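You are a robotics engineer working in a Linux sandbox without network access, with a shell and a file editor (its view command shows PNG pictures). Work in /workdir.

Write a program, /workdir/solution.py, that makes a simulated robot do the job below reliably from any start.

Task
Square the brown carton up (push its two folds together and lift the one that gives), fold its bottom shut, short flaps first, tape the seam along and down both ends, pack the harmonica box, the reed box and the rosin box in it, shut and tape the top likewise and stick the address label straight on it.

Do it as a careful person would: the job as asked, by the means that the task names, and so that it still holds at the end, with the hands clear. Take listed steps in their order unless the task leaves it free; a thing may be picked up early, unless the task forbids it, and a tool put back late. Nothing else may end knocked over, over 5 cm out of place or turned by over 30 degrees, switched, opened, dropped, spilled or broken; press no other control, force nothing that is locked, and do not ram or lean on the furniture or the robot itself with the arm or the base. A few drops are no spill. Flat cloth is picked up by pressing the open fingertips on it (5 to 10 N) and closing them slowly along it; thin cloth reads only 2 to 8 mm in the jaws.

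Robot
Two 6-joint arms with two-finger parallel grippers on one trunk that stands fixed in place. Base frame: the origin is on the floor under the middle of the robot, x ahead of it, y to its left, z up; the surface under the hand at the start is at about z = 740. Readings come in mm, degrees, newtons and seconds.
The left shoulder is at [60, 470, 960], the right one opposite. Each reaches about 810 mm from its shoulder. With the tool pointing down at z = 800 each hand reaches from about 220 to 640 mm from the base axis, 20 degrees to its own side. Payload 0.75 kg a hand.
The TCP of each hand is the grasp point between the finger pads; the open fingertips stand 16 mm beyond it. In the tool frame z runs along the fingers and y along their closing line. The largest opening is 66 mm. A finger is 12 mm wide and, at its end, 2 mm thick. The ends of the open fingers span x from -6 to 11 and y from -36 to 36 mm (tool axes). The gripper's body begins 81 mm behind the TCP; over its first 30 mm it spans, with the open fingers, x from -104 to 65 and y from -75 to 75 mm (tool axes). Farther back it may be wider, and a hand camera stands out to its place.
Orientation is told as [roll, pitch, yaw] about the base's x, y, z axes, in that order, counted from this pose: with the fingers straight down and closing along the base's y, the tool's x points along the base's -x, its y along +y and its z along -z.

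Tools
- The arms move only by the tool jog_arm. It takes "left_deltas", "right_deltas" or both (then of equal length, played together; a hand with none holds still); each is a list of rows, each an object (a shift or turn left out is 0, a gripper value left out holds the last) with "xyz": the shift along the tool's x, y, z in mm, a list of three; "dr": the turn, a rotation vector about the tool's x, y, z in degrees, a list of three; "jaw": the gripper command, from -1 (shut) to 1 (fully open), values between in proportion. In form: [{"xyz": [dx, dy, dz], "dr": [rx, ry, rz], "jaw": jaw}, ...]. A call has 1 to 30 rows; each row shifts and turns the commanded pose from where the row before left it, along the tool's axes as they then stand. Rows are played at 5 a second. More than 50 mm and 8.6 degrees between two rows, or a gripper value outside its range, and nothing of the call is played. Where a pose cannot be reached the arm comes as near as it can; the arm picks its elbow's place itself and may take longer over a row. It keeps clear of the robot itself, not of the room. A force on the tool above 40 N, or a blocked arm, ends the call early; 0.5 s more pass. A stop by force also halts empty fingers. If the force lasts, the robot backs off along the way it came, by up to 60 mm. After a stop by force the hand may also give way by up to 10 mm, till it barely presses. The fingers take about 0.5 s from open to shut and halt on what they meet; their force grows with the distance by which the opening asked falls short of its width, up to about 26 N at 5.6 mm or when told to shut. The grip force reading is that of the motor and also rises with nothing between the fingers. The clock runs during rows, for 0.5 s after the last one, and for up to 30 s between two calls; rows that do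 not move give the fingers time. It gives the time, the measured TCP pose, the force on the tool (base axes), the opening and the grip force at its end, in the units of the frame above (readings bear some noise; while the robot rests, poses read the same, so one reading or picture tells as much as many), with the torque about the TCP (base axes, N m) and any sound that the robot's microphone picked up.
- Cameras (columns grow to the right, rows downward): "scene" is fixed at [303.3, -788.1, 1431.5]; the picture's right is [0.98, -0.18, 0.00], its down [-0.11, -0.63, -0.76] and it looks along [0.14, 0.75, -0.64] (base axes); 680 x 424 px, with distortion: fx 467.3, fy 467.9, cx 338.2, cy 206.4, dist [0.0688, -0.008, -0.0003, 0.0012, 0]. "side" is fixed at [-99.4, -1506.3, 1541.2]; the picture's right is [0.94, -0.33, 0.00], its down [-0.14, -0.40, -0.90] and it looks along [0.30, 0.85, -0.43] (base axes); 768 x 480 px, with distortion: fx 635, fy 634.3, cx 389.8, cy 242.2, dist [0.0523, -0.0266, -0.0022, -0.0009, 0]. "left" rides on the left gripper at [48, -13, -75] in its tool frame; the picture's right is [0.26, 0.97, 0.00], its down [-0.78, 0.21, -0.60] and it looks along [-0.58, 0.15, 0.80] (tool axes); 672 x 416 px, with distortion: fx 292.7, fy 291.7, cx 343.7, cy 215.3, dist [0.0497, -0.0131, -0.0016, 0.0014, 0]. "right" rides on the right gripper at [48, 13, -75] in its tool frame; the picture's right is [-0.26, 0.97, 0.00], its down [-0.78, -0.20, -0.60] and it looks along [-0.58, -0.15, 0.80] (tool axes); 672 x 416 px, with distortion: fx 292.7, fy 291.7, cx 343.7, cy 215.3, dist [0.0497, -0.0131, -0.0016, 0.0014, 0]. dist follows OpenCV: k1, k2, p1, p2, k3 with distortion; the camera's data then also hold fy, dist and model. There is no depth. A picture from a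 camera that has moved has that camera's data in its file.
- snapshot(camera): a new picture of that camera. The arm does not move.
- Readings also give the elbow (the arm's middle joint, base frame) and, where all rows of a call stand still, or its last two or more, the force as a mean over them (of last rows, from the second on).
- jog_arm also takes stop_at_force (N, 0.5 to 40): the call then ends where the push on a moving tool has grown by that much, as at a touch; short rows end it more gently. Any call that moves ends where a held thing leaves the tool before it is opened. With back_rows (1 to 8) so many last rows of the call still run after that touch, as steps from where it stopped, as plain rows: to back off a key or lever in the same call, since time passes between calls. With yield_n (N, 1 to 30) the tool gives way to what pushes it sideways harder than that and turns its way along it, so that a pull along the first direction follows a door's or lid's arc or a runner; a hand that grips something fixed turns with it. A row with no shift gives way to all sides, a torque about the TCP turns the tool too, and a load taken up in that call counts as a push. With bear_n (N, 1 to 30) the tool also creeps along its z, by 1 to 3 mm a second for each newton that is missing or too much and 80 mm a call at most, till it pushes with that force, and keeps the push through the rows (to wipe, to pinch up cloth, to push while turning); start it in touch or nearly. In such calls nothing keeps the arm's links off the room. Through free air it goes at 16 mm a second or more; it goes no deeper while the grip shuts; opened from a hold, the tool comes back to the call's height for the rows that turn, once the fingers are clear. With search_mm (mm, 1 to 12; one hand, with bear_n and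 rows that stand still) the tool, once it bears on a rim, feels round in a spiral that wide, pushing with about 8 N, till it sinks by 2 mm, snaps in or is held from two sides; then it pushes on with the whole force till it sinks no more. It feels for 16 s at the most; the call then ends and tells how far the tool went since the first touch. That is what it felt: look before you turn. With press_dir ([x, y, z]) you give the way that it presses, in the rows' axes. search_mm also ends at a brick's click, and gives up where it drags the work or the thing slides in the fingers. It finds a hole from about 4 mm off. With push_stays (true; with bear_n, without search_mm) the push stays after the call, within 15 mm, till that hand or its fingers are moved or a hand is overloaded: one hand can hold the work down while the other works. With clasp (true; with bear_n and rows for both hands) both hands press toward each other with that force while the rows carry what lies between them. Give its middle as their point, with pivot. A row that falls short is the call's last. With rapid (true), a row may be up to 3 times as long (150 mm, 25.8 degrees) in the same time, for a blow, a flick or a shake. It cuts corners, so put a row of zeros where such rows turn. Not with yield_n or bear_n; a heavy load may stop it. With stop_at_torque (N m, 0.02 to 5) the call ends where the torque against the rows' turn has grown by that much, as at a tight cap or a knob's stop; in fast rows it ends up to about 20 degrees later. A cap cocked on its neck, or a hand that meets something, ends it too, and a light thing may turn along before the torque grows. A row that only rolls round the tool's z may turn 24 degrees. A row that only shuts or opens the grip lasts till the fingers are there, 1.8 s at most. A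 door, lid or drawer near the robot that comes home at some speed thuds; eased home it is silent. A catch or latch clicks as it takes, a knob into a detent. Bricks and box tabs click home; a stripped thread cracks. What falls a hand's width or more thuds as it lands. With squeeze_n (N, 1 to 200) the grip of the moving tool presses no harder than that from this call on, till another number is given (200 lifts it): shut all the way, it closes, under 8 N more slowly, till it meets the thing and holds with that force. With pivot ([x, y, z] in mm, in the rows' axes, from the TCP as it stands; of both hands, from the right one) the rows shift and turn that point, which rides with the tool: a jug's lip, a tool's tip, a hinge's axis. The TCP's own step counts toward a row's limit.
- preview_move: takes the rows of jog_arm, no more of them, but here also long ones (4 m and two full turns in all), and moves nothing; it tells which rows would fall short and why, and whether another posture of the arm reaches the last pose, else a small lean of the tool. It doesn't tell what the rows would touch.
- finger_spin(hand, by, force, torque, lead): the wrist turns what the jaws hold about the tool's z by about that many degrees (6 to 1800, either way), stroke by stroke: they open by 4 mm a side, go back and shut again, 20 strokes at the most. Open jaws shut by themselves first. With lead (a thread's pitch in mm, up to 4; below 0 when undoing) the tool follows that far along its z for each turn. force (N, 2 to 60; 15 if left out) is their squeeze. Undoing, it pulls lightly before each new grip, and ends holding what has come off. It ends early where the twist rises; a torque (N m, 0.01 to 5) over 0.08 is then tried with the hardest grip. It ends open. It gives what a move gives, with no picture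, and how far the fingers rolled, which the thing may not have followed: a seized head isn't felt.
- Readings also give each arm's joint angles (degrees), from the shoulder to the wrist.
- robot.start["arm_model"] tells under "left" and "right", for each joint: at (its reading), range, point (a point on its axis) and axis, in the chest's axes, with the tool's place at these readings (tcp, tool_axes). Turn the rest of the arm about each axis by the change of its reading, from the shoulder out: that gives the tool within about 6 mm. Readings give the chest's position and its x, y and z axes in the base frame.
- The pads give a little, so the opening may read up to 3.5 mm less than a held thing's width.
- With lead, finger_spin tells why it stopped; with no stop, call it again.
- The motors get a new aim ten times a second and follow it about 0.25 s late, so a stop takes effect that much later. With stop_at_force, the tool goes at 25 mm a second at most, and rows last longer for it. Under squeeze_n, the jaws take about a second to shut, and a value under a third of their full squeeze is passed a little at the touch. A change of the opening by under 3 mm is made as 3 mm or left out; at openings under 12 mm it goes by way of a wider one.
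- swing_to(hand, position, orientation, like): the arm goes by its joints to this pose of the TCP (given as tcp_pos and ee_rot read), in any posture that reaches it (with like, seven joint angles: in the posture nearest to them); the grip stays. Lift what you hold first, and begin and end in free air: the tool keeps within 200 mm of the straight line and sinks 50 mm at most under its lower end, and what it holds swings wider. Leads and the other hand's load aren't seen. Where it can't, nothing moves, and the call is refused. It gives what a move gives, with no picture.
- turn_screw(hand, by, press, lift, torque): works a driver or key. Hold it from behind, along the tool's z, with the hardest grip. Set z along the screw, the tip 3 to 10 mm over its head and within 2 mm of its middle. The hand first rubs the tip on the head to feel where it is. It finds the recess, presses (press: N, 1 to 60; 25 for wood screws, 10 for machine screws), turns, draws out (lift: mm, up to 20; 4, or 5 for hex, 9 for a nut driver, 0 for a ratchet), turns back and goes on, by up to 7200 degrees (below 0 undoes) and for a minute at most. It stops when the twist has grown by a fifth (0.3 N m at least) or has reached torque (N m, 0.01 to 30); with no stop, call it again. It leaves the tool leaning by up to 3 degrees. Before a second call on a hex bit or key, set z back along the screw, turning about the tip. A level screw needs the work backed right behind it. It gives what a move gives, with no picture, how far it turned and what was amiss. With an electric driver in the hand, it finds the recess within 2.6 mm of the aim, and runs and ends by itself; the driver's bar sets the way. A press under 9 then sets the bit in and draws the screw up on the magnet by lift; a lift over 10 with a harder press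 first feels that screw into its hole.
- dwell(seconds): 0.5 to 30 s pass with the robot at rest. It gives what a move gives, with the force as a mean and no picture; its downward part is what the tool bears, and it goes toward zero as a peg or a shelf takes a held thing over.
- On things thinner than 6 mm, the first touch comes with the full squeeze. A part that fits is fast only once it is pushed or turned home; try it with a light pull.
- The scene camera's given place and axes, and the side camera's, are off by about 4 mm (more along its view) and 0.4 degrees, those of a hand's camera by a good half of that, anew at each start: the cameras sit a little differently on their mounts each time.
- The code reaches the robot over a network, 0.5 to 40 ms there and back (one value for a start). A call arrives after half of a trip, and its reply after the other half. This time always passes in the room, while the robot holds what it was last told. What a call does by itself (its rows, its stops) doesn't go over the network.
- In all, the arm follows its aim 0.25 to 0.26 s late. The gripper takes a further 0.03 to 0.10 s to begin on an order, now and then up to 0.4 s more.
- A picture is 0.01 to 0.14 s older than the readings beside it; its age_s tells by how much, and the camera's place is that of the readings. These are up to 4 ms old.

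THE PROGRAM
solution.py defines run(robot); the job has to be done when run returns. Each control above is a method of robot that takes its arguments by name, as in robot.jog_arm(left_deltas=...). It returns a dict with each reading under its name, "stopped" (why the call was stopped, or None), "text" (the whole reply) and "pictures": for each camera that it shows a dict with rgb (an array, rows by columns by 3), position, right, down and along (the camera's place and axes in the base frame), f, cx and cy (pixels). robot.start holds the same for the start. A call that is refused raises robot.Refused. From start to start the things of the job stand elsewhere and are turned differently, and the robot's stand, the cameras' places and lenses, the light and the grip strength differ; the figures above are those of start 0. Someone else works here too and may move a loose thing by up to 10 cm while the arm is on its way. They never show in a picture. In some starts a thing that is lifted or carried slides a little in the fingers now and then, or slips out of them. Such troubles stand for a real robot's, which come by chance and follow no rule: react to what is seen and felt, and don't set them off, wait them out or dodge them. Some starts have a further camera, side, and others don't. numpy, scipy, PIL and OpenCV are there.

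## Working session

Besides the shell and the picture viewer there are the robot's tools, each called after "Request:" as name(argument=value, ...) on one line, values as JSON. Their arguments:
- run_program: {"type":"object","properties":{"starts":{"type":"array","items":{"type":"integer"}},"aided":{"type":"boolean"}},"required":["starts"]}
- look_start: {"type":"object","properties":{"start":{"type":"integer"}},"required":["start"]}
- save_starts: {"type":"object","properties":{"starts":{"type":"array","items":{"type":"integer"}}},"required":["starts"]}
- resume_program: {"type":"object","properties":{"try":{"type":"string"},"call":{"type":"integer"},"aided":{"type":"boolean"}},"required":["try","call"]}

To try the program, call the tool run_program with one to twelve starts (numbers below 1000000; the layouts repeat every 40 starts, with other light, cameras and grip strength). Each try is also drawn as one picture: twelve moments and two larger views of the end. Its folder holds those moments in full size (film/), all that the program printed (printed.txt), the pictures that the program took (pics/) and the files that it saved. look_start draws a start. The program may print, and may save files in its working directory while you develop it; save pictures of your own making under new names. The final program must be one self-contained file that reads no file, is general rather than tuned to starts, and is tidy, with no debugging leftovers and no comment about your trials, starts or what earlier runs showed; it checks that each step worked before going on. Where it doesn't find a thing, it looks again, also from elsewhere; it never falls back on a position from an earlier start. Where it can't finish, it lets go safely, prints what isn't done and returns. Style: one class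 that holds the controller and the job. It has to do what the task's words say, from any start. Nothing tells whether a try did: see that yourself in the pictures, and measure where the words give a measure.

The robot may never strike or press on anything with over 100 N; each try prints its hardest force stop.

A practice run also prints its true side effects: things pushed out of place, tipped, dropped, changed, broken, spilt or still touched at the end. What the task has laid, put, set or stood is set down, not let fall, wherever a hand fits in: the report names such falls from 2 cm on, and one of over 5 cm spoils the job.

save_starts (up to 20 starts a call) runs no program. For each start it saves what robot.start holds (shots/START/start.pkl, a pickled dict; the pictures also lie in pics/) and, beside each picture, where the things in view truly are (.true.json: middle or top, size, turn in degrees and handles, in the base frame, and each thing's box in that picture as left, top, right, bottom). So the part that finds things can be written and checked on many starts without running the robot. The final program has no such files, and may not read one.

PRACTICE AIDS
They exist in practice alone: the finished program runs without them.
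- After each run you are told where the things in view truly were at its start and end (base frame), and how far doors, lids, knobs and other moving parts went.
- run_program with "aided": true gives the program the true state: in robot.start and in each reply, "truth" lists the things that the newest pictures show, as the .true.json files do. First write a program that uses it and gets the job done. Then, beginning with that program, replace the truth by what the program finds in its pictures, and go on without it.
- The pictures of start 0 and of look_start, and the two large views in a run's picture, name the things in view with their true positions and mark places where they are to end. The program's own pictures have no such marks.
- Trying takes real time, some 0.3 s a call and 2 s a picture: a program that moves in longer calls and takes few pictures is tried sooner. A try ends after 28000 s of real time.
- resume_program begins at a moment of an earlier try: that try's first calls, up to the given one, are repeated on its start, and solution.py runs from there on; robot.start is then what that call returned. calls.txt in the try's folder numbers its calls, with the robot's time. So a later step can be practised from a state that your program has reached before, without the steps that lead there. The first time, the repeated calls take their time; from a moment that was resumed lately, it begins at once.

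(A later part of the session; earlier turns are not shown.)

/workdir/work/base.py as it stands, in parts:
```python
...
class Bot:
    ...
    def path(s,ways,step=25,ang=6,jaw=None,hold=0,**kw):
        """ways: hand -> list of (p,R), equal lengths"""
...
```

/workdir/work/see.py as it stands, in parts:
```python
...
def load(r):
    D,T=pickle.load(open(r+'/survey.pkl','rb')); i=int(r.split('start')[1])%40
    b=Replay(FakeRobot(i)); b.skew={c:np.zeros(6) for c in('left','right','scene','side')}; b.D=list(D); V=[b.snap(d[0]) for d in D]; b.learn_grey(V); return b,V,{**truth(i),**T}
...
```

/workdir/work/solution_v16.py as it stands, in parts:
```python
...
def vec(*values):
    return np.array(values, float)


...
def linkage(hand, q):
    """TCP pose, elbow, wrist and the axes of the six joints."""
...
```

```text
truly, at the end (base frame, mm): brown carton middle [408.0, -70.0, 792.0], turned -39.0 degrees; address label middle [376.0, -104.0, 845.0], turned -128.0 degrees; brown carton right top flap middle [417.0, -190.0, 838.0], turned to 91.8 degrees (shut 90.0, open 0.0); blue tape gun middle [468.0, -641.0, 769.0], turned 12.0 degrees; brown carton back top flap middle [332.0, -175.0, 843.0], turned to 90.2 degrees (shut 90.0, open 0.0); brown carton back wall middle [305.0, -209.0, 792.0], turned to 92.2 degrees (shut 90.0, open 0.0); brown carton right wall middle [451.0, -216.0, 792.0], turned to 87.8 degrees (shut 90.0, open 0.0); brown carton front top flap middle [381.0, -103.0, 843.0], turned to 90.3 degrees (shut 90.0, open 0.0)
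truly, parts that move: brown carton back wall turns from 90 (shut) to 0 (open) degrees: 178 at the start, 45 to 178 on the way, 92.2 at the end; brown carton back bottom flap turns from 90 (shut) to 0 (open) degrees: 0 at the start, -1.7 to 90.3 on the way, 90 at the end; brown carton right wall turns from 90 (shut) to 0 (open) degrees: 2 at the start, 2 to 135 on the way, 87.8 at the end; brown carton right bottom flap turns from 90 (shut) to 0 (open) degrees: -0 at the start, -0 to 147.4 on the way, 89.7 at the end; brown carton back top flap turns from 90 (shut) to 0 (open) degrees: 0 at the start, -0.3 to 90.3 on the way, 90.2 at the end; brown carton front bottom flap turns from 90 (shut) to 0 (open) degrees: 0 at the start, -0.3 to 90.3 on the way, 90 at the end; brown carton left wall turns from 90 (shut) to 0 (open) degrees: 2 at the start, 2 to 135 on the way, 87.8 at the end; brown carton left bottom flap turns from 90 (shut) to 0 (open) degrees: 0 at the start, 0 to 147.5 on the way, 89.7 at the end
Couldn't put the rosin box aside: the rosin box isn't in the left hand.

start 239: the program ran to its end; ended at 2215 s after 1087 calls; force stops 0; side effects: none; picture: runs/104_start239/film.png
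truly, at the start (base frame, mm): brown carton middle [455.0, -216.0, 742.0], turned -172.0 degrees; harmonica box middle [336.0, 187.0, 755.0], turned -108.0 degrees; brown carton inside top [449.0, -172.0, 828.0], turned -172.0 degrees; reed box middle [233.0, 4.0, 753.0], turned 94.0 degrees; rosin box middle [426.0, 149.0, 754.0], turned -77.0 degrees; address label middle [470.0, 20.0, 815.0], turned -90.0 degrees; label feeder middle [496.0, 20.0, 777.0], turned -90.0 degrees; brown carton back wall middle [287.0, -240.0, 752.0], turned to 178.0 degrees (shut 90.0, open 0.0); brown carton back bottom flap middle [274.0, -147.0, 752.0], turned to 0.0 degrees (shut 90.0, open 0.0); brown carton left wall middle [490.0, -211.0, 749.0], turned to 2.0 degrees (shut 90.0, open 0.0); brown carton front bottom flap middle [442.0, -123.0, 742.0], turned to 0.0 degrees (shut 90.0, open 0.0); brown carton back top flap middle [300.0, -333.0, 752.0], turned to 0.0 degrees (shut 90.0, open 0.0); brown carton right bottom flap middle [240.0, -156.0, 745.0], turned to -0.0 degrees (shut 90.0, open 0.0); brown carton left bottom flap middle [478.0, -122.0, 749.0], turned to 0.0 degrees (shut 90.0, open 0.0); brown carton front top flap middle [468.0, -309.0, 742.0], turned to 0.0 degrees (shut 90.0, open 0.0); brown carton right top flap middle [265.0, -334.0, 745.0], turned to -0.0 degrees (shut 90.0, open 0.0)
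truly, at the end (base frame, mm): brown carton middle [470.0, -101.0, 792.0], turned -46.0 degrees; address label middle [373.0, -190.0, 845.0], turned -135.0 degrees; blue tape gun middle [369.0, -642.0, 769.0], turned 9.0 degrees; brown carton back top flap middle [379.0, -194.0, 843.0], turned to 90.3 degrees (shut 90.0, open 0.0); brown carton right top flap middle [463.0, -219.0, 839.0], turned to 90.0 degrees (shut 90.0, open 0.0); brown carton back wall middle [348.0, -224.0, 792.0], turned to 91.0 degrees (shut 90.0, open 0.0); brown carton right wall middle [494.0, -250.0, 792.0], turned to 89.0 degrees (shut 90.0, open 0.0); brown carton front top flap middle [439.0, -131.0, 843.0], turned to 90.2 degrees (shut 90.0, open 0.0); brown carton left top flap middle [354.0, -106.0, 838.0], turned to 90.9 degrees (shut 90.0, open 0.0)
truly, parts that move: brown carton back wall turns from 90 (shut) to 0 (open) degrees: 178 at the start, 45 to 178 on the way, 91 at the end; brown carton back bottom flap turns from 90 (shut) to 0 (open) degrees: 0 at the start, -1.6 to 90.4 on the way, 90 at the end; brown carton left wall turns from 90 (shut) to 0 (open) degrees: 2 at the start, 2 to 135 on the way, 89 at the end; brown carton front bottom flap turns from 90 (shut) to 0 (open) degrees: 0 at the start, -0.5 to 90.3 on the way, 90 at the end; brown carton back top flap turns from 90 (shut) to 0 (open) degrees: 0 at the start, -0.3 to 90.3 on the way, 90.3 at the end; brown carton right bottom flap turns from 90 (shut) to 0 (open) degrees: -0 at the start, -0 to 150.5 on the way, 89.7 at the end; brown carton left bottom flap turns from 90 (shut) to 0 (open) degrees: 0 at the start, 0 to 146 on the way, 89.7 at the end; brown carton front top flap turns from 90 (shut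) to 0 (open) degrees: 0 at the start, -0.8 to 90.3 on the way, 90.2 at the end

start 240: the program ran to its end; ended at 1943 s after 968 calls; force stops 0; side effects: none; picture: runs/104_start240/film.png
truly, at the start (base frame, mm): brown carton middle [359.0, -225.0, 742.0], turned -4.0 degrees; harmonica box middle [417.0, 184.0, 755.0], turned -66.0 degrees; brown carton inside top [356.0, -270.0, 828.0], turned -4.0 degrees; reed box middle [359.0, 9.0, 753.0], turned 139.0 degrees; rosin box middle [317.0, 203.0, 754.0], turned 127.0 degrees; address label middle [549.0, 38.0, 815.0], turned -92.0 degrees; brown carton left wall middle [324.0, -223.0, 749.0], turned to 2.0 degrees (shut 90.0, open 0.0); brown carton left top flap middle [330.0, -133.0, 749.0], turned to 0.0 degrees (shut 90.0, open 0.0); brown carton front top flap middle [365.0, -131.0, 742.0], turned to 0.0 degrees (shut 90.0, open 0.0); brown carton left bottom flap middle [319.0, -313.0, 749.0], turned to 0.0 degrees (shut 90.0, open 0.0); brown carton front bottom flap middle [353.0, -319.0, 742.0], turned to 0.0 degrees (shut 90.0, open 0.0); label feeder middle [575.0, 37.0, 777.0], turned -92.0 degrees; brown carton back wall middle [529.0, -235.0, 752.0], turned to 178.0 degrees (shut 90.0, open 0.0); brown carton back top flap middle [534.0, -142.0, 752.0], turned to 0.0 degrees (shut 90.0, open 0.0); brown carton back bottom flap middle [523.0, -329.0, 752.0], turned to 0.0 degrees (shut 90.0, open 0.0); brown carton right bottom flap middle [558.0, -327.0, 745.0], turned to -0.0 degrees (shut 90.0, open 0.0)
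truly, at the end (base frame, mm): brown carton middle [445.0, -79.0, 792.0], turned -44.0 degrees; address label middle [412.0, -111.0, 845.0], turned -133.0 degrees; blue tape gun middle [422.0, -588.0, 769.0], turned 20.0 degrees; brown carton right top flap middle [442.0, -197.0, 839.0], turned to 90.0 degrees (shut 90.0, open 0.0); brown carton back top flap middle [356.0, -175.0, 843.0], turned to 90.1 degrees (shut 90.0, open 0.0); brown carton back wall middle [326.0, -206.0, 792.0], turned to 90.8 degrees (shut 90.0, open 0.0); brown carton right wall middle [474.0, -227.0, 792.0], turned to 89.2 degrees (shut 90.0, open 0.0); brown carton front top flap middle [415.0, -110.0, 843.0], turned to 90.3 degrees (shut 90.0, open 0.0)
truly, parts that move: brown carton left wall turns from 90 (shut) to 0 (open) degrees: 2 at the start, 2 to 135 on the way, 89.2 at the end; brown carton left top flap turns from 90 (shut) to 0 (open) degrees: 0 at the start, 0 to 148.2 on the way, 90 at the end; brown carton front top flap turns from 90 (shut) to 0 (open) degrees: 0 at the start, -1.6 to 90.3 on the way, 90.3 at the end; brown carton left bottom flap turns from 90 (shut) to 0 (open) degrees: 0 at the start, 0 to 149 on the way, 89.7 at the end; brown carton front bottom flap turns from 90 (shut) to 0 (open) degrees: 0 at the start, -0.7 to 90.3 on the way, 90 at the end; brown carton back wall turns from 90 (shut) to 0 (open) degrees: 178 at the start, 45 to 178 on the way, 90.8 at the end; brown carton back top flap turns from 90 (shut) to 0 (open) degrees: 0 at the start, 0 to 90.3 on the way, 90.1 at the end; brown carton back bottom flap turns from 90 (shut) to 0 (open) degrees: 0 at the start, -1.2 to 90.3 on the way, 90 at the end
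Couldn't put the rosin box aside: the rosin box isn't in the left hand.
Couldn't slide the flat carton clear: there is no room or reach for the next move.
Couldn't pack the reed box: a move was stopped: stopped in row 6 (left hand): the held thing left the tool; the commanded pose is now the measured one.

start 241: the program ran to its end; ended at 1660 s after 832 calls; force stops 0; side effects: none; picture: runs/104_start241/film.png
truly, at the start (base frame, mm): brown carton middle [390.0, -165.0, 742.0], turned -90.0 degrees; harmonica box middle [274.0, 33.0, 755.0], turned 102.0 degrees; brown carton inside top [345.0, -165.0, 828.0], turned -90.0 degrees; reed box middle [369.0, 109.0, 753.0], turned -75.0 degrees; rosin box middle [513.0, 178.0, 754.0], turned 156.0 degrees; address label middle [520.0, 70.0, 815.0], turned -90.0 degrees; brown carton front bottom flap middle [296.0, -165.0, 742.0], turned to 0.0 degrees (shut 90.0, open 0.0); brown carton left wall middle [390.0, -130.0, 749.0], turned to 2.0 degrees (shut 90.0, open 0.0); brown carton left bottom flap middle [300.0, -130.0, 749.0], turned to 0.0 degrees (shut 90.0, open 0.0); brown carton back wall middle [390.0, -335.0, 752.0], turned to 178.0 degrees (shut 90.0, open 0.0); brown carton back bottom flap middle [296.0, -335.0, 752.0], turned to 0.0 degrees (shut 90.0, open 0.0); brown carton right wall middle [390.0, -370.0, 745.0], turned to 2.0 degrees (shut 90.0, open 0.0); brown carton front top flap middle [484.0, -165.0, 742.0], turned to 0.0 degrees (shut 90.0, open 0.0); brown carton right bottom flap middle [300.0, -370.0, 745.0], turned to -0.0 degrees (shut 90.0, open 0.0); brown carton left top flap middle [480.0, -130.0, 749.0], turned to 0.0 degrees (shut 90.0,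 open 0.0); brown carton back top flap middle [484.0, -335.0, 752.0], turned to 0.0 degrees (shut 90.0, open 0.0)
truly, at the end (base frame, mm): brown carton middle [438.0, -78.0, 792.0], turned -43.0 degrees; address label middle [402.0, -111.0, 845.0], turned -133.0 degrees; blue tape gun middle [420.0, -576.0, 769.0], turned 9.0 degrees; brown carton right top flap middle [437.0, -199.0, 838.0], turned to 91.0 degrees (shut 90.0, open 0.0); brown carton back top flap middle [353.0, -177.0, 843.0], turned to 90.2 degrees (shut 90.0, open 0.0); brown carton back wall middle [323.0, -209.0, 792.0], turned to 92.3 degrees (shut 90.0, open 0.0); brown carton right wall middle [469.0, -227.0, 792.0], turned to 87.7 degrees (shut 90.0, open 0.0); brown carton front top flap middle [408.0, -109.0, 843.0], turned to 90.3 degrees (shut 90.0, open 0.0)
truly, parts that move: brown carton front bottom flap turns from 90 (shut) to 0 (open) degrees: 0 at the start, -0.7 to 90.3 on the way, 90 at the end; brown carton left wall turns from 90 (shut) to 0 (open) degrees: 2 at the start, 2 to 135 on the way, 87.7 at the end; brown carton left bottom flap turns from 90 (shut) to 0 (open) degrees: 0 at the start, 0 to 146.9 on the way, 89.7 at the end; brown carton back wall turns from 90 (shut) to 0 (open) degrees: 178 at the start, 45 to 178 on the way, 92.3 at the end; brown carton back bottom flap turns from 90 (shut) to 0 (open) degrees: 0 at the start, -1.5 to 90.3 on the way, 90 at the end; brown carton right wall turns from 90 (shut) to 0 (open) degrees: 2 at the start, 2 to 135 on the way, 87.7 at the end; brown carton front top flap turns from 90 (shut) to 0 (open) degrees: 0 at the start, -1.1 to 90.3 on the way, 90.3 at the end; brown carton right bottom flap turns from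 90 (shut) to 0 (open) degrees: -0 at the start, -0 to 147.7 on the way, 89.7 at the end
Couldn't pack the harmonica box: the harmonica box has moved.

start 242: the program ran to its end; ended at 1527 s after 750 calls; force stops 0; side effects: none; picture: runs/104_start242/film.png
truly, at the start (base frame, mm): brown carton middle [329.0, -125.0, 742.0], turned -63.0 degrees; harmonica box middle [266.0, 123.0, 755.0], turned 100.0 degrees; brown carton inside top [289.0, -145.0, 828.0], turned -63.0 degrees; reed box middle [372.0, 89.0, 753.0], turned -172.0 degrees; rosin box middle [415.0, 247.0, 754.0], turned 38.0 degrees; address label middle [583.0, 7.0, 815.0], turned -87.0 degrees; brown carton back wall middle [406.0, -276.0, 752.0], turned to 178.0 degrees (shut 90.0, open 0.0); brown carton back bottom flap middle [322.0, -319.0, 752.0], turned to 0.0 degrees (shut 90.0, open 0.0); brown carton left wall middle [313.0, -93.0, 749.0], turned to 2.0 degrees (shut 90.0, open 0.0); brown carton back top flap middle [489.0, -234.0, 752.0], turned to 0.0 degrees (shut 90.0, open 0.0); brown carton right wall middle [421.0, -308.0, 745.0], turned to 2.0 degrees (shut 90.0, open 0.0); brown carton front bottom flap middle [245.0, -167.0, 742.0], turned to 0.0 degrees (shut 90.0, open 0.0); brown carton front top flap middle [413.0, -82.0, 742.0], turned to 0.0 degrees (shut 90.0, open 0.0); brown carton left bottom flap middle [233.0, -134.0, 749.0], turned to 0.0 degrees (shut 90.0, open 0.0); brown carton left top flap middle [394.0, -53.0, 749.0], turned to 0.0 degrees (shut 90.0, open 0.0); brown carton right bottom flap middle [341.0, -348.0, 745.0], turned to -0.0 degrees (shut 90.0, open 0.0)
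truly, at the end (base frame, mm): brown carton middle [422.0, -99.0, 792.0], turned -43.0 degrees; address label middle [388.0, -130.0, 845.0], turned -132.0 degrees; brown carton right top flap middle [421.0, -218.0, 839.0], turned to 90.0 degrees (shut 90.0, open 0.0); brown carton back top flap middle [336.0, -197.0, 843.0], turned to 90.2 degrees (shut 90.0, open 0.0); blue tape gun middle [516.0, -535.0, 769.0], turned 20.0 degrees; brown carton right wall middle [453.0, -247.0, 792.0], turned to 88.3 degrees (shut 90.0, open 0.0); brown carton back wall middle [307.0, -229.0, 792.0], turned to 91.7 degrees (shut 90.0, open 0.0); brown carton front top flap middle [392.0, -130.0, 843.0], turned to 90.3 degrees (shut 90.0, open 0.0); brown carton left top flap middle [308.0, -109.0, 839.0], turned to 90.0 degrees (shut 90.0, open 0.0); brown carton back bottom flap middle [336.0, -197.0, 742.0], turned to 90.0 degrees (shut 90.0, open 0.0)
truly, parts that move: brown carton back wall turns from 90 (shut) to 0 (open) degrees: 178 at the start, 45 to 178 on the way, 91.7 at the end; brown carton back bottom flap turns from 90 (shut) to 0 (open) degrees: 0 at the start, -2.5 to 90.3 on the way, 90 at the end; brown carton left wall turns from 90 (shut) to 0 (open) degrees: 2 at the start, 2 to 135 on the way, 88.3 at the end; brown carton back top flap turns from 90 (shut) to 0 (open) degrees: 0 at the start, -0.2 to 90.3 on the way, 90.2 at the end; brown carton right wall turns from 90 (shut) to 0 (open) degrees: 2 at the start, 2 to 94.2 on the way, 88.3 at the end; brown carton front bottom flap turns from 90 (shut) to 0 (open) degrees: 0 at the start, 0 to 90.3 on the way, 90 at the end; brown carton front top flap turns from 90 (shut) to 0 (open) degrees: 0 at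 the start, -1.1 to 90.3 on the way, 90.3 at the end; brown carton left bottom flap turns from 90 (shut) to 0 (open) degrees: 0 at the start, 0 to 148.2 on the way, 89.7 at the end

start 243: the program ran to its end; ended at 1533 s after 756 calls; force stops 0; side effects: none; picture: runs/104_start243/film.png
truly, at the start (base frame, mm): brown carton middle [394.0, -198.0, 742.0], turned -75.0 degrees; harmonica box middle [283.0, 15.0, 755.0], turned -73.0 degrees; brown carton inside top [351.0, -210.0, 828.0], turned -75.0 degrees; reed box middle [389.0, 30.0, 753.0], turned 4.0 degrees; rosin box middle [261.0, 135.0, 754.0], turned 133.0 degrees; address label middle [521.0, 46.0, 815.0], turned -89.0 degrees; brown carton back wall middle [437.0, -362.0, 752.0], turned to 178.0 degrees (shut 90.0, open 0.0); brown carton right wall middle [446.0, -396.0, 745.0], turned to 2.0 degrees (shut 90.0, open 0.0); brown carton back bottom flap middle [347.0, -386.0, 752.0], turned to 0.0 degrees (shut 90.0, open 0.0); brown carton back top flap middle [528.0, -338.0, 752.0], turned to 0.0 degrees (shut 90.0, open 0.0); brown carton right bottom flap middle [359.0, -419.0, 745.0], turned to -0.0 degrees (shut 90.0, open 0.0); brown carton right top flap middle [533.0, -373.0, 745.0], turned to -0.0 degrees (shut 90.0, open 0.0); brown carton left wall middle [385.0, -164.0, 749.0], turned to 2.0 degrees (shut 90.0, open 0.0); brown carton front bottom flap middle [303.0, -222.0, 742.0], turned to 0.0 degrees (shut 90.0, open 0.0); brown carton front top flap middle [484.0, -174.0, 742.0], turned to 0.0 degrees (shut 90.0, open 0.0); brown carton left bottom flap middle [298.0, -187.0, 749.0], turned to 0.0 degrees (shut 90.0, open 0.0)
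truly, at the end (base frame, mm): brown carton middle [441.0, -77.0, 792.0], turned -43.0 degrees; address label middle [407.0, -112.0, 845.0], turned -131.0 degrees; blue tape gun middle [479.0, -619.0, 769.0], turned 11.0 degrees; brown carton right top flap middle [440.0, -197.0, 839.0], turned to 90.0 degrees (shut 90.0, open 0.0); brown carton back top flap middle [356.0, -176.0, 843.0], turned to 90.2 degrees (shut 90.0, open 0.0); brown carton back wall middle [327.0, -208.0, 792.0], turned to 92.1 degrees (shut 90.0, open 0.0); brown carton right wall middle [473.0, -225.0, 792.0], turned to 87.9 degrees (shut 90.0, open 0.0)
truly, parts that move: brown carton back wall turns from 90 (shut) to 0 (open) degrees: 178 at the start, 45 to 178 on the way, 92.1 at the end; brown carton right wall turns from 90 (shut) to 0 (open) degrees: 2 at the start, 2 to 94.1 on the way, 87.9 at the end; brown carton back bottom flap turns from 90 (shut) to 0 (open) degrees: 0 at the start, -1.3 to 90.3 on the way, 90 at the end; brown carton back top flap turns from 90 (shut) to 0 (open) degrees: 0 at the start, 0 to 90.3 on the way, 90.2 at the end; brown carton right bottom flap turns from 90 (shut) to 0 (open) degrees: -0 at the start, -0 to 146.9 on the way, 89.7 at the end; brown carton right top flap turns from 90 (shut) to 0 (open) degrees: -0 at the start, -0 to 148.2 on the way, 90 at the end; brown carton left wall turns from 90 (shut) to 0 (open) degrees: 2 at the start, 2 to 135 on the way, 87.9 at the end; brown carton front bottom flap turns from 90 (shut) to 0 (open) degrees: 0 at the start, 0 to 90.3 on the way, 90 at the end

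start 244: the program ran to its end; ended at 1571 s after 784 calls; force stops 0; side effects: none; picture: runs/104_start244/film.png
truly, at the start (base frame, mm): brown carton middle [465.0, -217.0, 742.0], turned -82.0 degrees; harmonica box middle [288.0, -7.0, 755.0], turned -101.0 degrees; brown carton inside top [421.0, -223.0, 828.0], turned -82.0 degrees; reed box middle [459.0, 28.0, 753.0], turned 49.0 degrees; rosin box middle [348.0, 186.0, 754.0], turned 13.0 degrees; address label middle [559.0, 66.0, 815.0], turned -87.0 degrees; brown carton front bottom flap middle [372.0, -230.0, 742.0], turned to 0.0 degrees (shut 90.0, open 0.0); brown carton left bottom flap middle [371.0, -195.0, 749.0], turned to 0.0 degrees (shut 90.0, open 0.0); brown carton back bottom flap middle [396.0, -398.0, 752.0], turned to 0.0 degrees (shut 90.0, open 0.0); brown carton left wall middle [460.0, -182.0, 749.0], turned to 2.0 degrees (shut 90.0, open 0.0); brown carton back wall middle [489.0, -385.0, 752.0], turned to 178.0 degrees (shut 90.0, open 0.0); brown carton right bottom flap middle [405.0, -432.0, 745.0], turned to -0.0 degrees (shut 90.0, open 0.0); brown carton front top flap middle [558.0, -204.0, 742.0], turned to 0.0 degrees (shut 90.0, open 0.0); brown carton left top flap middle [549.0, -169.0, 749.0], turned to 0.0 degrees (shut 90.0, open 0.0); brown carton back top flap middle [582.0, -372.0, 752.0], turned to 0.0 degrees (shut 90.0, open 0.0); label feeder middle [585.0, 67.0, 777.0], turned -87.0 degrees
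truly, at the end (base frame, mm): brown carton middle [443.0, -72.0, 792.0], turned -42.0 degrees; address label middle [413.0, -104.0, 845.0], turned -132.0 degrees; blue tape gun middle [455.0, -634.0, 769.0], turned 27.0 degrees; brown carton right top flap middle [444.0, -192.0, 839.0], turned to 90.0 degrees (shut 90.0, open 0.0); brown carton back top flap middle [359.0, -173.0, 843.0], turned to 90.2 degrees (shut 90.0, open 0.0); brown carton back wall middle [330.0, -205.0, 792.0], turned to 91.9 degrees (shut 90.0, open 0.0); brown carton right wall middle [477.0, -220.0, 792.0], turned to 88.1 degrees (shut 90.0, open 0.0); brown carton front top flap middle [414.0, -104.0, 843.0], turned to 90.3 degrees (shut 90.0, open 0.0)
truly, parts that move: brown carton front bottom flap turns from 90 (shut) to 0 (open) degrees: 0 at the start, -0.2 to 90.3 on the way, 90 at the end; brown carton left bottom flap turns from 90 (shut) to 0 (open) degrees: 0 at the start, 0 to 149.2 on the way, 89.7 at the end; brown carton back bottom flap turns from 90 (shut) to 0 (open) degrees: 0 at the start, -1.4 to 90.3 on the way, 90 at the end; brown carton left wall turns from 90 (shut) to 0 (open) degrees: 2 at the start, 2 to 135 on the way, 88.1 at the end; brown carton back wall turns from 90 (shut) to 0 (open) degrees: 178 at the start, 45 to 178 on the way, 91.9 at the end; brown carton right bottom flap turns from 90 (shut) to 0 (open) degrees: -0 at the start, -0 to 148.5 on the way, 89.7 at the end; brown carton front top flap turns from 90 (shut) to 0 (open) degrees: 0 at the start, -1.7 to 90.3 on the way, 90.3 at the end; brown carton left top flap turns from 90 (shut) to 0 (open) degrees: 0 at the start, 0 to 150.3 on the way, 90 at the end

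start 272: the program ran to its end; ended at 1591 s after 783 calls; force stops 0; side effects: none; picture: runs/104_start272/film.png
truly, at the start (base frame, mm): brown carton middle [477.0, -244.0, 742.0], turned -108.0 degrees; harmonica box middle [325.0, 91.0, 755.0], turned 95.0 degrees; brown carton inside top [434.0, -231.0, 828.0], turned -108.0 degrees; reed box middle [462.0, 22.0, 753.0], turned -113.0 degrees; rosin box middle [428.0, 129.0, 754.0], turned -124.0 degrees; address label middle [599.0, 49.0, 815.0], turned -86.0 degrees; brown carton back wall middle [425.0, -406.0, 752.0], turned to 178.0 degrees (shut 90.0, open 0.0); brown carton back top flap middle [515.0, -434.0, 752.0], turned to 0.0 degrees (shut 90.0, open 0.0); brown carton right wall middle [415.0, -440.0, 745.0], turned to 2.0 degrees (shut 90.0, open 0.0); brown carton back bottom flap middle [336.0, -378.0, 752.0], turned to 0.0 degrees (shut 90.0, open 0.0); brown carton right top flap middle [501.0, -467.0, 745.0], turned to -0.0 degrees (shut 90.0, open 0.0); brown carton right bottom flap middle [329.0, -412.0, 745.0], turned to -0.0 degrees (shut 90.0, open 0.0); brown carton front top flap middle [566.0, -272.0, 742.0], turned to 0.0 degrees (shut 90.0, open 0.0); brown carton left wall middle [487.0, -211.0, 749.0], turned to 2.0 degrees (shut 90.0, open 0.0); brown carton front bottom flap middle [387.0, -216.0, 742.0], turned to 0.0 degrees (shut 90.0, open 0.0); brown carton left top flap middle [573.0, -238.0, 749.0], turned to 0.0 degrees (shut 90.0, open 0.0)
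truly, at the end (base frame, mm): brown carton middle [439.0, -74.0, 792.0], turned -43.0 degrees; address label middle [404.0, -110.0, 845.0], turned -132.0 degrees; brown carton right top flap middle [438.0, -193.0, 839.0], turned to 90.0 degrees (shut 90.0, open 0.0); brown carton back top flap middle [353.0, -172.0, 843.0], turned to 90.2 degrees (shut 90.0, open 0.0); brown carton back wall middle [323.0, -203.0, 792.0], turned to 91.4 degrees (shut 90.0, open 0.0); blue tape gun middle [491.0, -645.0, 769.0], turned 11.0 degrees; brown carton right wall middle [470.0, -222.0, 792.0], turned to 88.6 degrees (shut 90.0, open 0.0); brown carton front top flap middle [409.0, -105.0, 843.0], turned to 90.3 degrees (shut 90.0, open 0.0)
truly, parts that move: brown carton back wall turns from 90 (shut) to 0 (open) degrees: 178 at the start, 45 to 178 on the way, 91.4 at the end; brown carton back top flap turns from 90 (shut) to 0 (open) degrees: 0 at the start, 0 to 90.3 on the way, 90.2 at the end; brown carton right wall turns from 90 (shut) to 0 (open) degrees: 2 at the start, 2 to 94.1 on the way, 88.6 at the end; brown carton back bottom flap turns from 90 (shut) to 0 (open) degrees: 0 at the start, -2.5 to 90.3 on the way, 90 at the end; brown carton right top flap turns from 90 (shut) to 0 (open) degrees: -0 at the start, -0.1 to 147.6 on the way, 90 at the end; brown carton right bottom flap turns from 90 (shut) to 0 (open) degrees: -0 at the start, -0 to 148.5 on the way, 89.7 at the end; brown carton front top flap turns from 90 (shut) to 0 (open) degrees: 0 at the start, -1.7 to 90.3 on the way, 90.3 at the end; brown carton left wall turns from 90 (shut) to 0 (open) degrees: 2 at the start, 2 to 135 on the way, 88.6 at the end
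Couldn't pack the rosin box: the rosin box isn't in the left hand.

start 301: the program ran to its end; ended at 533 s after 277 calls; force stops 0; side effects: pressed on workroom wally+ with the arm or base; picture: runs/104_start301/film.png
truly, at the start (base frame, mm): brown carton middle [336.0, -215.0, 742.0], turned -77.0 degrees; harmonica box middle [221.0, 56.0, 755.0], turned -92.0 degrees; brown carton inside top [293.0, -225.0, 828.0], turned -77.0 degrees; reed box middle [308.0, 21.0, 753.0], turned -102.0 degrees; rosin box middle [284.0, 197.0, 754.0], turned 144.0 degrees; address label middle [541.0, -42.0, 815.0], turned -87.0 degrees; brown carton back wall middle [375.0, -381.0, 752.0], turned to 178.0 degrees (shut 90.0, open 0.0); brown carton back top flap middle [466.0, -359.0, 752.0], turned to 0.0 degrees (shut 90.0, open 0.0); brown carton right wall middle [383.0, -415.0, 745.0], turned to 2.0 degrees (shut 90.0, open 0.0); brown carton back bottom flap middle [284.0, -402.0, 752.0], turned to 0.0 degrees (shut 90.0, open 0.0); label feeder middle [567.0, -40.0, 777.0], turned -87.0 degrees; brown carton right top flap middle [471.0, -394.0, 745.0], turned to -0.0 degrees (shut 90.0, open 0.0); brown carton right bottom flap middle [296.0, -435.0, 745.0], turned to -0.0 degrees (shut 90.0, open 0.0); brown carton left top flap middle [416.0, -160.0, 749.0], turned to 0.0 degrees (shut 90.0, open 0.0); brown carton left wall middle [328.0, -181.0, 749.0], turned to 2.0 degrees (shut 90.0, open 0.0); brown carton front top flap middle [428.0, -194.0, 742.0], turned to 0.0 degrees (shut 90.0, open 0.0)
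truly, at the end (base frame, mm): brown carton middle [336.0, -215.0, 742.0], turned -77.0 degrees; harmonica box middle [426.0, 307.0, 755.0], turned 180.0 degrees; brown carton inside top [293.0, -225.0, 828.0], turned -77.0 degrees; reed box middle [289.0, 311.0, 753.0], turned -180.0 degrees; rosin box middle [225.0, 229.0, 754.0], turned 145.0 degrees; address label middle [541.0, -42.0, 815.0], turned -87.0 degrees; brown carton back wall middle [375.0, -381.0, 752.0], turned to 178.0 degrees (shut 90.0, open 0.0); brown carton right wall middle [383.0, -415.0, 745.0], turned to 2.0 degrees (shut 90.0, open 0.0); brown carton back bottom flap middle [284.0, -402.0, 752.0], turned to 0.0 degrees (shut 90.0, open 0.0); brown carton right bottom flap middle [296.0, -435.0, 745.0], turned to -0.0 degrees (shut 90.0, open 0.0); blue tape gun middle [419.0, -596.0, 769.0], turned 8.0 degrees; brown carton right top flap middle [471.0, -394.0, 745.0], turned to -0.0 degrees (shut 90.0, open 0.0); brown carton back top flap middle [466.0, -359.0, 752.0], turned to 0.0 degrees (shut 90.0, open 0.0); brown carton front bottom flap middle [245.0, -237.0, 742.0], turned to 0.0 degrees (shut 90.0, open 0.0)
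truly, parts that move: brown carton back wall turns from 90 (shut) to 0 (open) degrees: 178 at the start, 178 to 178 on the way, 178 at the end; brown carton back top flap turns from 90 (shut) to 0 (open) degrees: 0 at the start, 0 to 0 on the way, 0 at the end; brown carton right wall turns from 90 (shut) to 0 (open) degrees: 2 at the start, 2 to 2 on the way, 2 at the end; brown carton back bottom flap turns from 90 (shut) to 0 (open) degrees: 0 at the start, 0 to 0 on the way, 0 at the end; brown carton right top flap turns from 90 (shut) to 0 (open) degrees: -0 at the start, -0 to -0 on the way, -0 at the end; brown carton right bottom flap turns from 90 (shut) to 0 (open) degrees: -0 at the start, -0 to -0 on the way, -0 at the end; brown carton left top flap turns from 90 (shut) to 0 (open) degrees: 0 at the start, 0 to 0 on the way, 0 at the end; brown carton left wall turns from 90 (shut) to 0 (open) degrees: 2 at the start, 2 to 2 on the way, 2 at the end
; the commanded pose is now the measured one.
Couldn't recover: a move was stopped: stopped in row 18 (left hand): the arm was blocked (upper arm on something outside); the commanded pose is now the measured one.
Couldn't recover: a move was stopped: stopped in row 18 (left hand): the arm was blocked (upper arm on something outside); the commanded pose is now the measured one.
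Couldn't recover: a move was stopped: stopped in row 18 (left hand): the arm was blocked (upper arm on something outside); the commanded pose is now the measured one.
Couldn't recover: a move was stopped: stopped in row 18 (left hand): the arm was blocked (upper arm on something outside); the commanded pose is now the measured one.
Couldn't recover: a move was stopped: stopped in row 18 (left hand): the arm was blocked (upper arm on something outside); the commanded pose is now the measured one.
Couldn't recover: a move was stopped: stopped in row 18 (left hand): the arm was blocked (upper arm on something outside); the commanded pose is now the measured one.
Couldn't recover: a move was stopped: stopped in row 18 (left hand): the arm was blocked (upper arm on something outside); the commanded pose is now the measured one.
Couldn't recover: a move was stopped: stopped in row 18 (left hand): the arm was blocked (upper arm on something outside); the commanded pose is now the measured one.
Couldn't recover: a move was stopped: stopped in row 18 (left hand): the arm was blocked (upper arm on something outside); the commanded pose is now the measured one.
Couldn't recover: a move was stopped: stopped in row 18 (left hand): the arm was blocked (upper arm on something outside); the commanded pose is now the measured one.
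Couldn't recover: a move was stopped: stopped in row 18 (left hand): the arm was blocked (upper arm on something outside); the commanded pose is now the measured one.
Couldn't recover: a move was stopped: stopped in row 18 (left hand): the arm was blocked (upper arm on something outside); the commanded pose is now the measured one.
Couldn't recover: a move was stopped: stopped in row 18 (left hand): the arm was blocked (upper arm on something outside); the commanded pose is now the measured one.
Giving up, as it didn't manage to recover. Not done: square the carton, fold the short bottom flaps, tape the bottom, turn the carton over, pack the harmonica box, pack the reed box, pack the rosin box, fold the short top flaps, tape the top, lay the label on, press the label down.
```

```bash
cd /workdir; head -5 runs/104_start301/printed.txt | cut -c1-220; ls runs/104_start301/pics | grep png | sort -n | tail -22 | tr '\n' ' '; awk '$1>150 && $1<215' runs/104_start301/calls.txt | awk '{printf "%s:%s:%s ", $1,$2,substr($4,1,2)}'
```

```text
Couldn't put the rosin box aside: the rosin box has moved.
Couldn't put the rosin box aside: the rosin box has moved.
Couldn't recover: a move was stopped: stopped in row 24 (left hand): the arm was blocked (upper arm on something outside); the commanded pose is now the measured one.
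Couldn't recover: a move was stopped: stopped in row 18 (left hand): the arm was blocked (upper arm on something outside); the commanded pose is now the measured one.
Couldn't recover: a move was stopped: stopped in row 18 (left hand): the arm was blocked (upper arm on something outside); the commanded pose is now the measured one.
245_scene.png 246_side.png 252_left.png 254_right.png 255_scene.png 256_side.png 262_left.png 264_right.png 265_scene.png 266_side.png 272_left.png 274_right.png 275_scene.png 276_side.png 282_left.png 284_right.png 285_scene.png 286_side.png 292_left.png 294_right.png 295_scene.png 296_side.png 151:320.0:sn 152:324.5:jo 153:326.8:jo 154:329.1:jo 155:333.7:jo 156:334.4:sw 157:334.5:sn 158:335.9:jo 159:335.9:sn 160:335.9:sn 161:336.0:sn 162:340.9:jo 163:343.2:jo 164:345.5:jo 165:350.1:jo 166:350.9:sw 167:350.9:sn 168:352.3:jo 169:352.3:sn 170:352.3:sn 171:352.4:sn 172:356.9:jo 173:359.2:jo 174:361.6:jo 175:366.2:jo 176:366.9:sw 177:366.9:sn 178:368.3:jo 179:368.4:sn 180:368.4:sn 181:368.5:sn 182:373.0:jo 183:375.3:jo 184:377.6:jo 185:382.2:jo 186:383.0:sw 187:383.0:sn 188:384.4:jo 189:384.4:sn 190:384.5:sn 191:384.6:sn 192:389.1:jo 193:391.4:jo 194:393.8:jo 195:398.2:jo 196:398.9:sw 197:398.9:sn 198:400.4:jo 199:400.4:sn 200:400.4:sn 201:400.5:sn 202:405.0:jo 203:407.4:jo 204:409.7:jo 205:414.3:jo 206:415.0:sw 207:415.0:sn 208:416.4:jo 209:416.4:sn 210:416.5:sn 211:416.6:sn 212:421.1:jo 213:423.4:jo 214:425.8:jo 
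```

View /workdir/runs/104_start301/film.png

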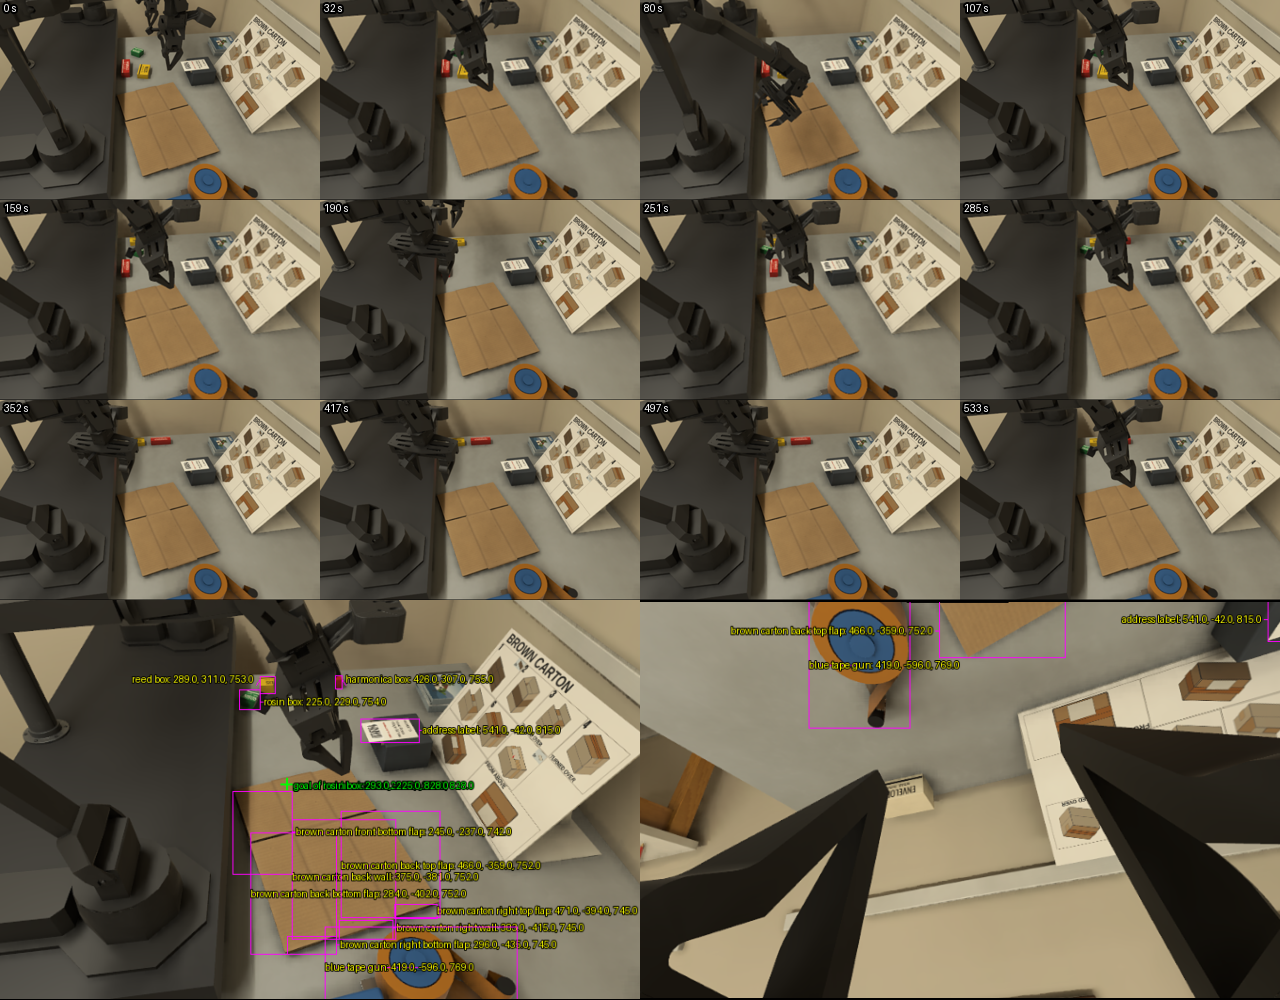

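```bash
cd /workdir; cat > solution.py <<'EOF'
def run(robot):
    s=robot.start
    print({k:v for k,v in s.items() if k in('stopped','left_elbow','left_joint angles','left_tcp_pos')})
    for c in ('scene','side'): robot.snapshot(camera=c)
EOF
python3 - <<'EOF'
import pickle
L=pickle.load(open('/workdir/work/layouts.pkl','rb'))
print(L[21].keys()); print([(i,round(L[i]['left'])) for i in range(40)])
EOF
grep -n "def linkage" -A22 work/src/10_geom.py
```

```text
dict_keys(['gun', 'leaflet', 'edge', 'left', 'carton', 'label', 'reed box', 'harmonica box', 'rosin box'])
[(0, 388), (1, 442), (2, 454), (3, 400), (4, 376), (5, 358), (6, 484), (7, 382), (8, 394), (9, 490), (10, 178), (11, 448), (12, 436), (13, 370), (14, 142), (15, 388), (16, 418), (17, 382), (18, 388), (19, 106), (20, 226), (21, 322), (22, 412), (23, 442), (24, 382), (25, 280), (26, 430), (27, 442), (28, 250), (29, 448), (30, 388), (31, 412), (32, 394), (33, 490), (34, 454), (35, 310), (36, 406), (37, 454), (38, 304), (39, 370)]
111:def linkage(hand, q):
112-    """TCP pose, elbow, wrist and the axes of the six joints."""
113-    s = SIDE[hand]
114-    waist = rz(s * q[0])
115-    elbow = SHOULDER[hand] + UPPER_ARM * (waist @ ry(q[1] + ELBOW_OFFSET))[:, 2]
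116-    fore = waist @ ry(q[1] + q[2] - 90)
117-    wrist = elbow + FOREARM * fore[:, 0]
118-    bent = fore @ rx(s * q[3]) @ ry(q[4])
119-    axes = bent @ rx(s * q[5]) @ FLANGE
120-    joints = [s * UP, waist[:, 1], waist[:, 1], s * fore[:, 0], bent[:, 1], s * bent[:, 0]]
121-    return (wrist + HAND * axes[:, 2], axes), elbow, wrist, joints
122-
123-
124-def forward(hand, q):
125-    return linkage(hand, q)[0]
126-
127-
128-def inverse(hand, pose):
129-    """The joint angles, within their limits, that reach a pose: none, one or two sets."""
130-    s = SIDE[hand]
131-    w = pose[0] - HAND * pose[1][:, 2] - SHOULDER[hand]
132-    reach, out = np.linalg.norm(w), math.hypot(w[0], w[1])
133-    if not 120 < reach < UPPER_ARM + FOREARM - 1:
```

Request:
resume_program(try="104_start301", call=152)

```text
start 301: the program ran to its end; ended at 325 s after 2 calls; force stops 0; side effects: none; picture: runs/105_start301/film.png
truly, at the start (base frame, mm): brown carton middle [336.0, -215.0, 742.0], turned -77.0 degrees; harmonica box middle [221.0, 56.0, 755.0], turned -92.0 degrees; brown carton inside top [293.0, -225.0, 828.0], turned -77.0 degrees; reed box middle [308.0, 21.0, 753.0], turned -102.0 degrees; rosin box middle [284.0, 197.0, 754.0], turned 144.0 degrees; address label middle [541.0, -42.0, 815.0], turned -87.0 degrees; brown carton back wall middle [375.0, -381.0, 752.0], turned to 178.0 degrees (shut 90.0, open 0.0); brown carton back top flap middle [466.0, -359.0, 752.0], turned to 0.0 degrees (shut 90.0, open 0.0); brown carton right wall middle [383.0, -415.0, 745.0], turned to 2.0 degrees (shut 90.0, open 0.0); brown carton back bottom flap middle [284.0, -402.0, 752.0], turned to 0.0 degrees (shut 90.0, open 0.0); label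 feeder middle [567.0, -40.0, 777.0], turned -87.0 degrees; brown carton right top flap middle [471.0, -394.0, 745.0], turned to -0.0 degrees (shut 90.0, open 0.0); brown carton right bottom flap middle [296.0, -435.0, 745.0], turned to -0.0 degrees (shut 90.0, open 0.0); brown carton left top flap middle [416.0, -160.0, 749.0], turned to 0.0 degrees (shut 90.0, open 0.0); brown carton left wall middle [328.0, -181.0, 749.0], turned to 2.0 degrees (shut 90.0, open 0.0); brown carton front top flap middle [428.0, -194.0, 742.0], turned to 0.0 degrees (shut 90.0, open 0.0)
truly, at the end (base frame, mm): brown carton middle [336.0, -215.0, 742.0], turned -77.0 degrees; harmonica box middle [426.0, 307.0, 755.0], turned 180.0 degrees; brown carton inside top [293.0, -225.0, 828.0], turned -77.0 degrees; reed box middle [289.0, 311.0, 753.0], turned -180.0 degrees; rosin box middle [225.0, 229.0, 754.0], turned 145.0 degrees; address label middle [541.0, -42.0, 815.0], turned -87.0 degrees; brown carton back bottom flap middle [284.0, -402.0, 752.0], turned to 0.0 degrees (shut 90.0, open 0.0); brown carton right bottom flap middle [296.0, -435.0, 745.0], turned to -0.0 degrees (shut 90.0, open 0.0); brown carton back wall middle [375.0, -381.0, 752.0], turned to 178.0 degrees (shut 90.0, open 0.0); brown carton right wall middle [383.0, -415.0, 745.0], turned to 2.0 degrees (shut 90.0, open 0.0); brown carton front bottom flap middle [245.0, -237.0, 742.0], turned to 0.0 degrees (shut 90.0, open 0.0); brown carton left bottom flap middle [241.0, -202.0, 749.0], turned to 0.0 degrees (shut 90.0, open 0.0); brown carton back top flap middle [466.0, -359.0, 752.0], turned to 0.0 degrees (shut 90.0, open 0.0); blue tape gun middle [419.0, -596.0, 769.0], turned 8.0 degrees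; brown carton right top flap middle [471.0, -394.0, 745.0], turned to -0.0 degrees (shut 90.0, open 0.0); brown carton left wall middle [328.0, -181.0, 749.0], turned to 2.0 degrees (shut 90.0, open 0.0)
truly, parts that move: brown carton back wall turns from 90 (shut) to 0 (open) degrees: 178 at the start, 178 to 178 on the way, 178 at the end; brown carton back top flap turns from 90 (shut) to 0 (open) degrees: 0 at the start, 0 to 0 on the way, 0 at the end; brown carton right wall turns from 90 (shut) to 0 (open) degrees: 2 at the start, 2 to 2 on the way, 2 at the end; brown carton back bottom flap turns from 90 (shut) to 0 (open) degrees: 0 at the start, 0 to 0 on the way, 0 at the end; brown carton right top flap turns from 90 (shut) to 0 (open) degrees: -0 at the start, -0 to -0 on the way, -0 at the end; brown carton right bottom flap turns from 90 (shut) to 0 (open) degrees: -0 at the start, -0 to -0 on the way, -0 at the end; brown carton left top flap turns from 90 (shut) to 0 (open) degrees: 0 at the start, 0 to 0 on the way, 0 at the end; brown carton left wall turns from 90 (shut) to 0 (open) degrees: 2 at the start, 2 to 2 on the way, 2 at the end
{'stopped': 'stopped in row 18 (left hand): the arm was blocked (upper arm on something outside); the commanded pose is now the measured one', 'left_tcp_pos': [48.7, 345.3, 1061.2], 'left_joint angles': [124.3, -35.5, 0.0, 125.2, -18.8, 109.2, 25.0], 'left_elbow': [131.1, 573.9, 1239.0]}
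```

```bash
cd /workdir; cp work/solution_v16.py solution.py; for f in runs/0[5-9]*/log.txt; do s=$(basename $(dirname $f) | sed 's/.*start//'); grep -h "^SURVEY" $f | awk -v s=$s '{print s%40, $4, $5}'; done | sort -n -u -k1,1 | tr '\n' ';'; python3 -c "
import pickle,glob,sys
sys.path.insert(0,'work'); import os; os.chdir('/tmp')
from dev import *
for f in glob.glob('/workdir/work/re_*.pkl'):
    d=pickle.load(open(f,'rb')); print(f[-12:],d['edge'],d['end'])
print(linkage('left',vec(124.3,-35.5,125.2,-18.8,109.2,25))[1])
"; grep -n "self.end" work/src/*
```

```text
0 211.0 off;1 211.0 off;2 211.0 off;3 217.0 off;4 247.0 394.0;5 211.0 off;6 205.0 496.0;7 253.0 off;8 301.0 394.0;9 250.0 502.0;10 220.0 448.0;11 217.0 442.0;12 127.0 442.0;13 247.0 off;14 208.0 400.0;15 250.0 400.0;16 151.0 442.0;17 247.0 off;18 220.0 394.0;19 250.0 496.0;20 220.0 448.0;21 220.0 394.0;22 220.0 442.0;23 214.0 442.0;24 214.0 496.0;25 217.0 442.0;26 217.0 442.0;27 220.0 454.0;28 214.0 448.0;29 214.0 454.0;30 220.0 400.0;31 214.0 448.0;32 250.0 394.0;33 250.0 496.0;34 226.0 496.0;35 214.0 400.0;36 214.0 448.0;37 214.0 448.0;38 250.0 394.0;39 220.0 394.0;work/src/20_ctl.py:31:        self.edge, self.end = None, None  # the x of the table's near edge, and the y of its left end
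work/src/35_survey.py:176:        self.end = ys[np.argmax(fall * (ys > 330))]
work/src/40_plan.py:94:            return (box[:, 0].min() > self.edge + 5 and box[:, 1].max() < self.end - 5 and room_between(box, zones) > 10Traceback (most recent call last):
  File "<string>", line 4, in <module>
    from dev import *
ModuleNotFoundError: No module named 'dev'
```

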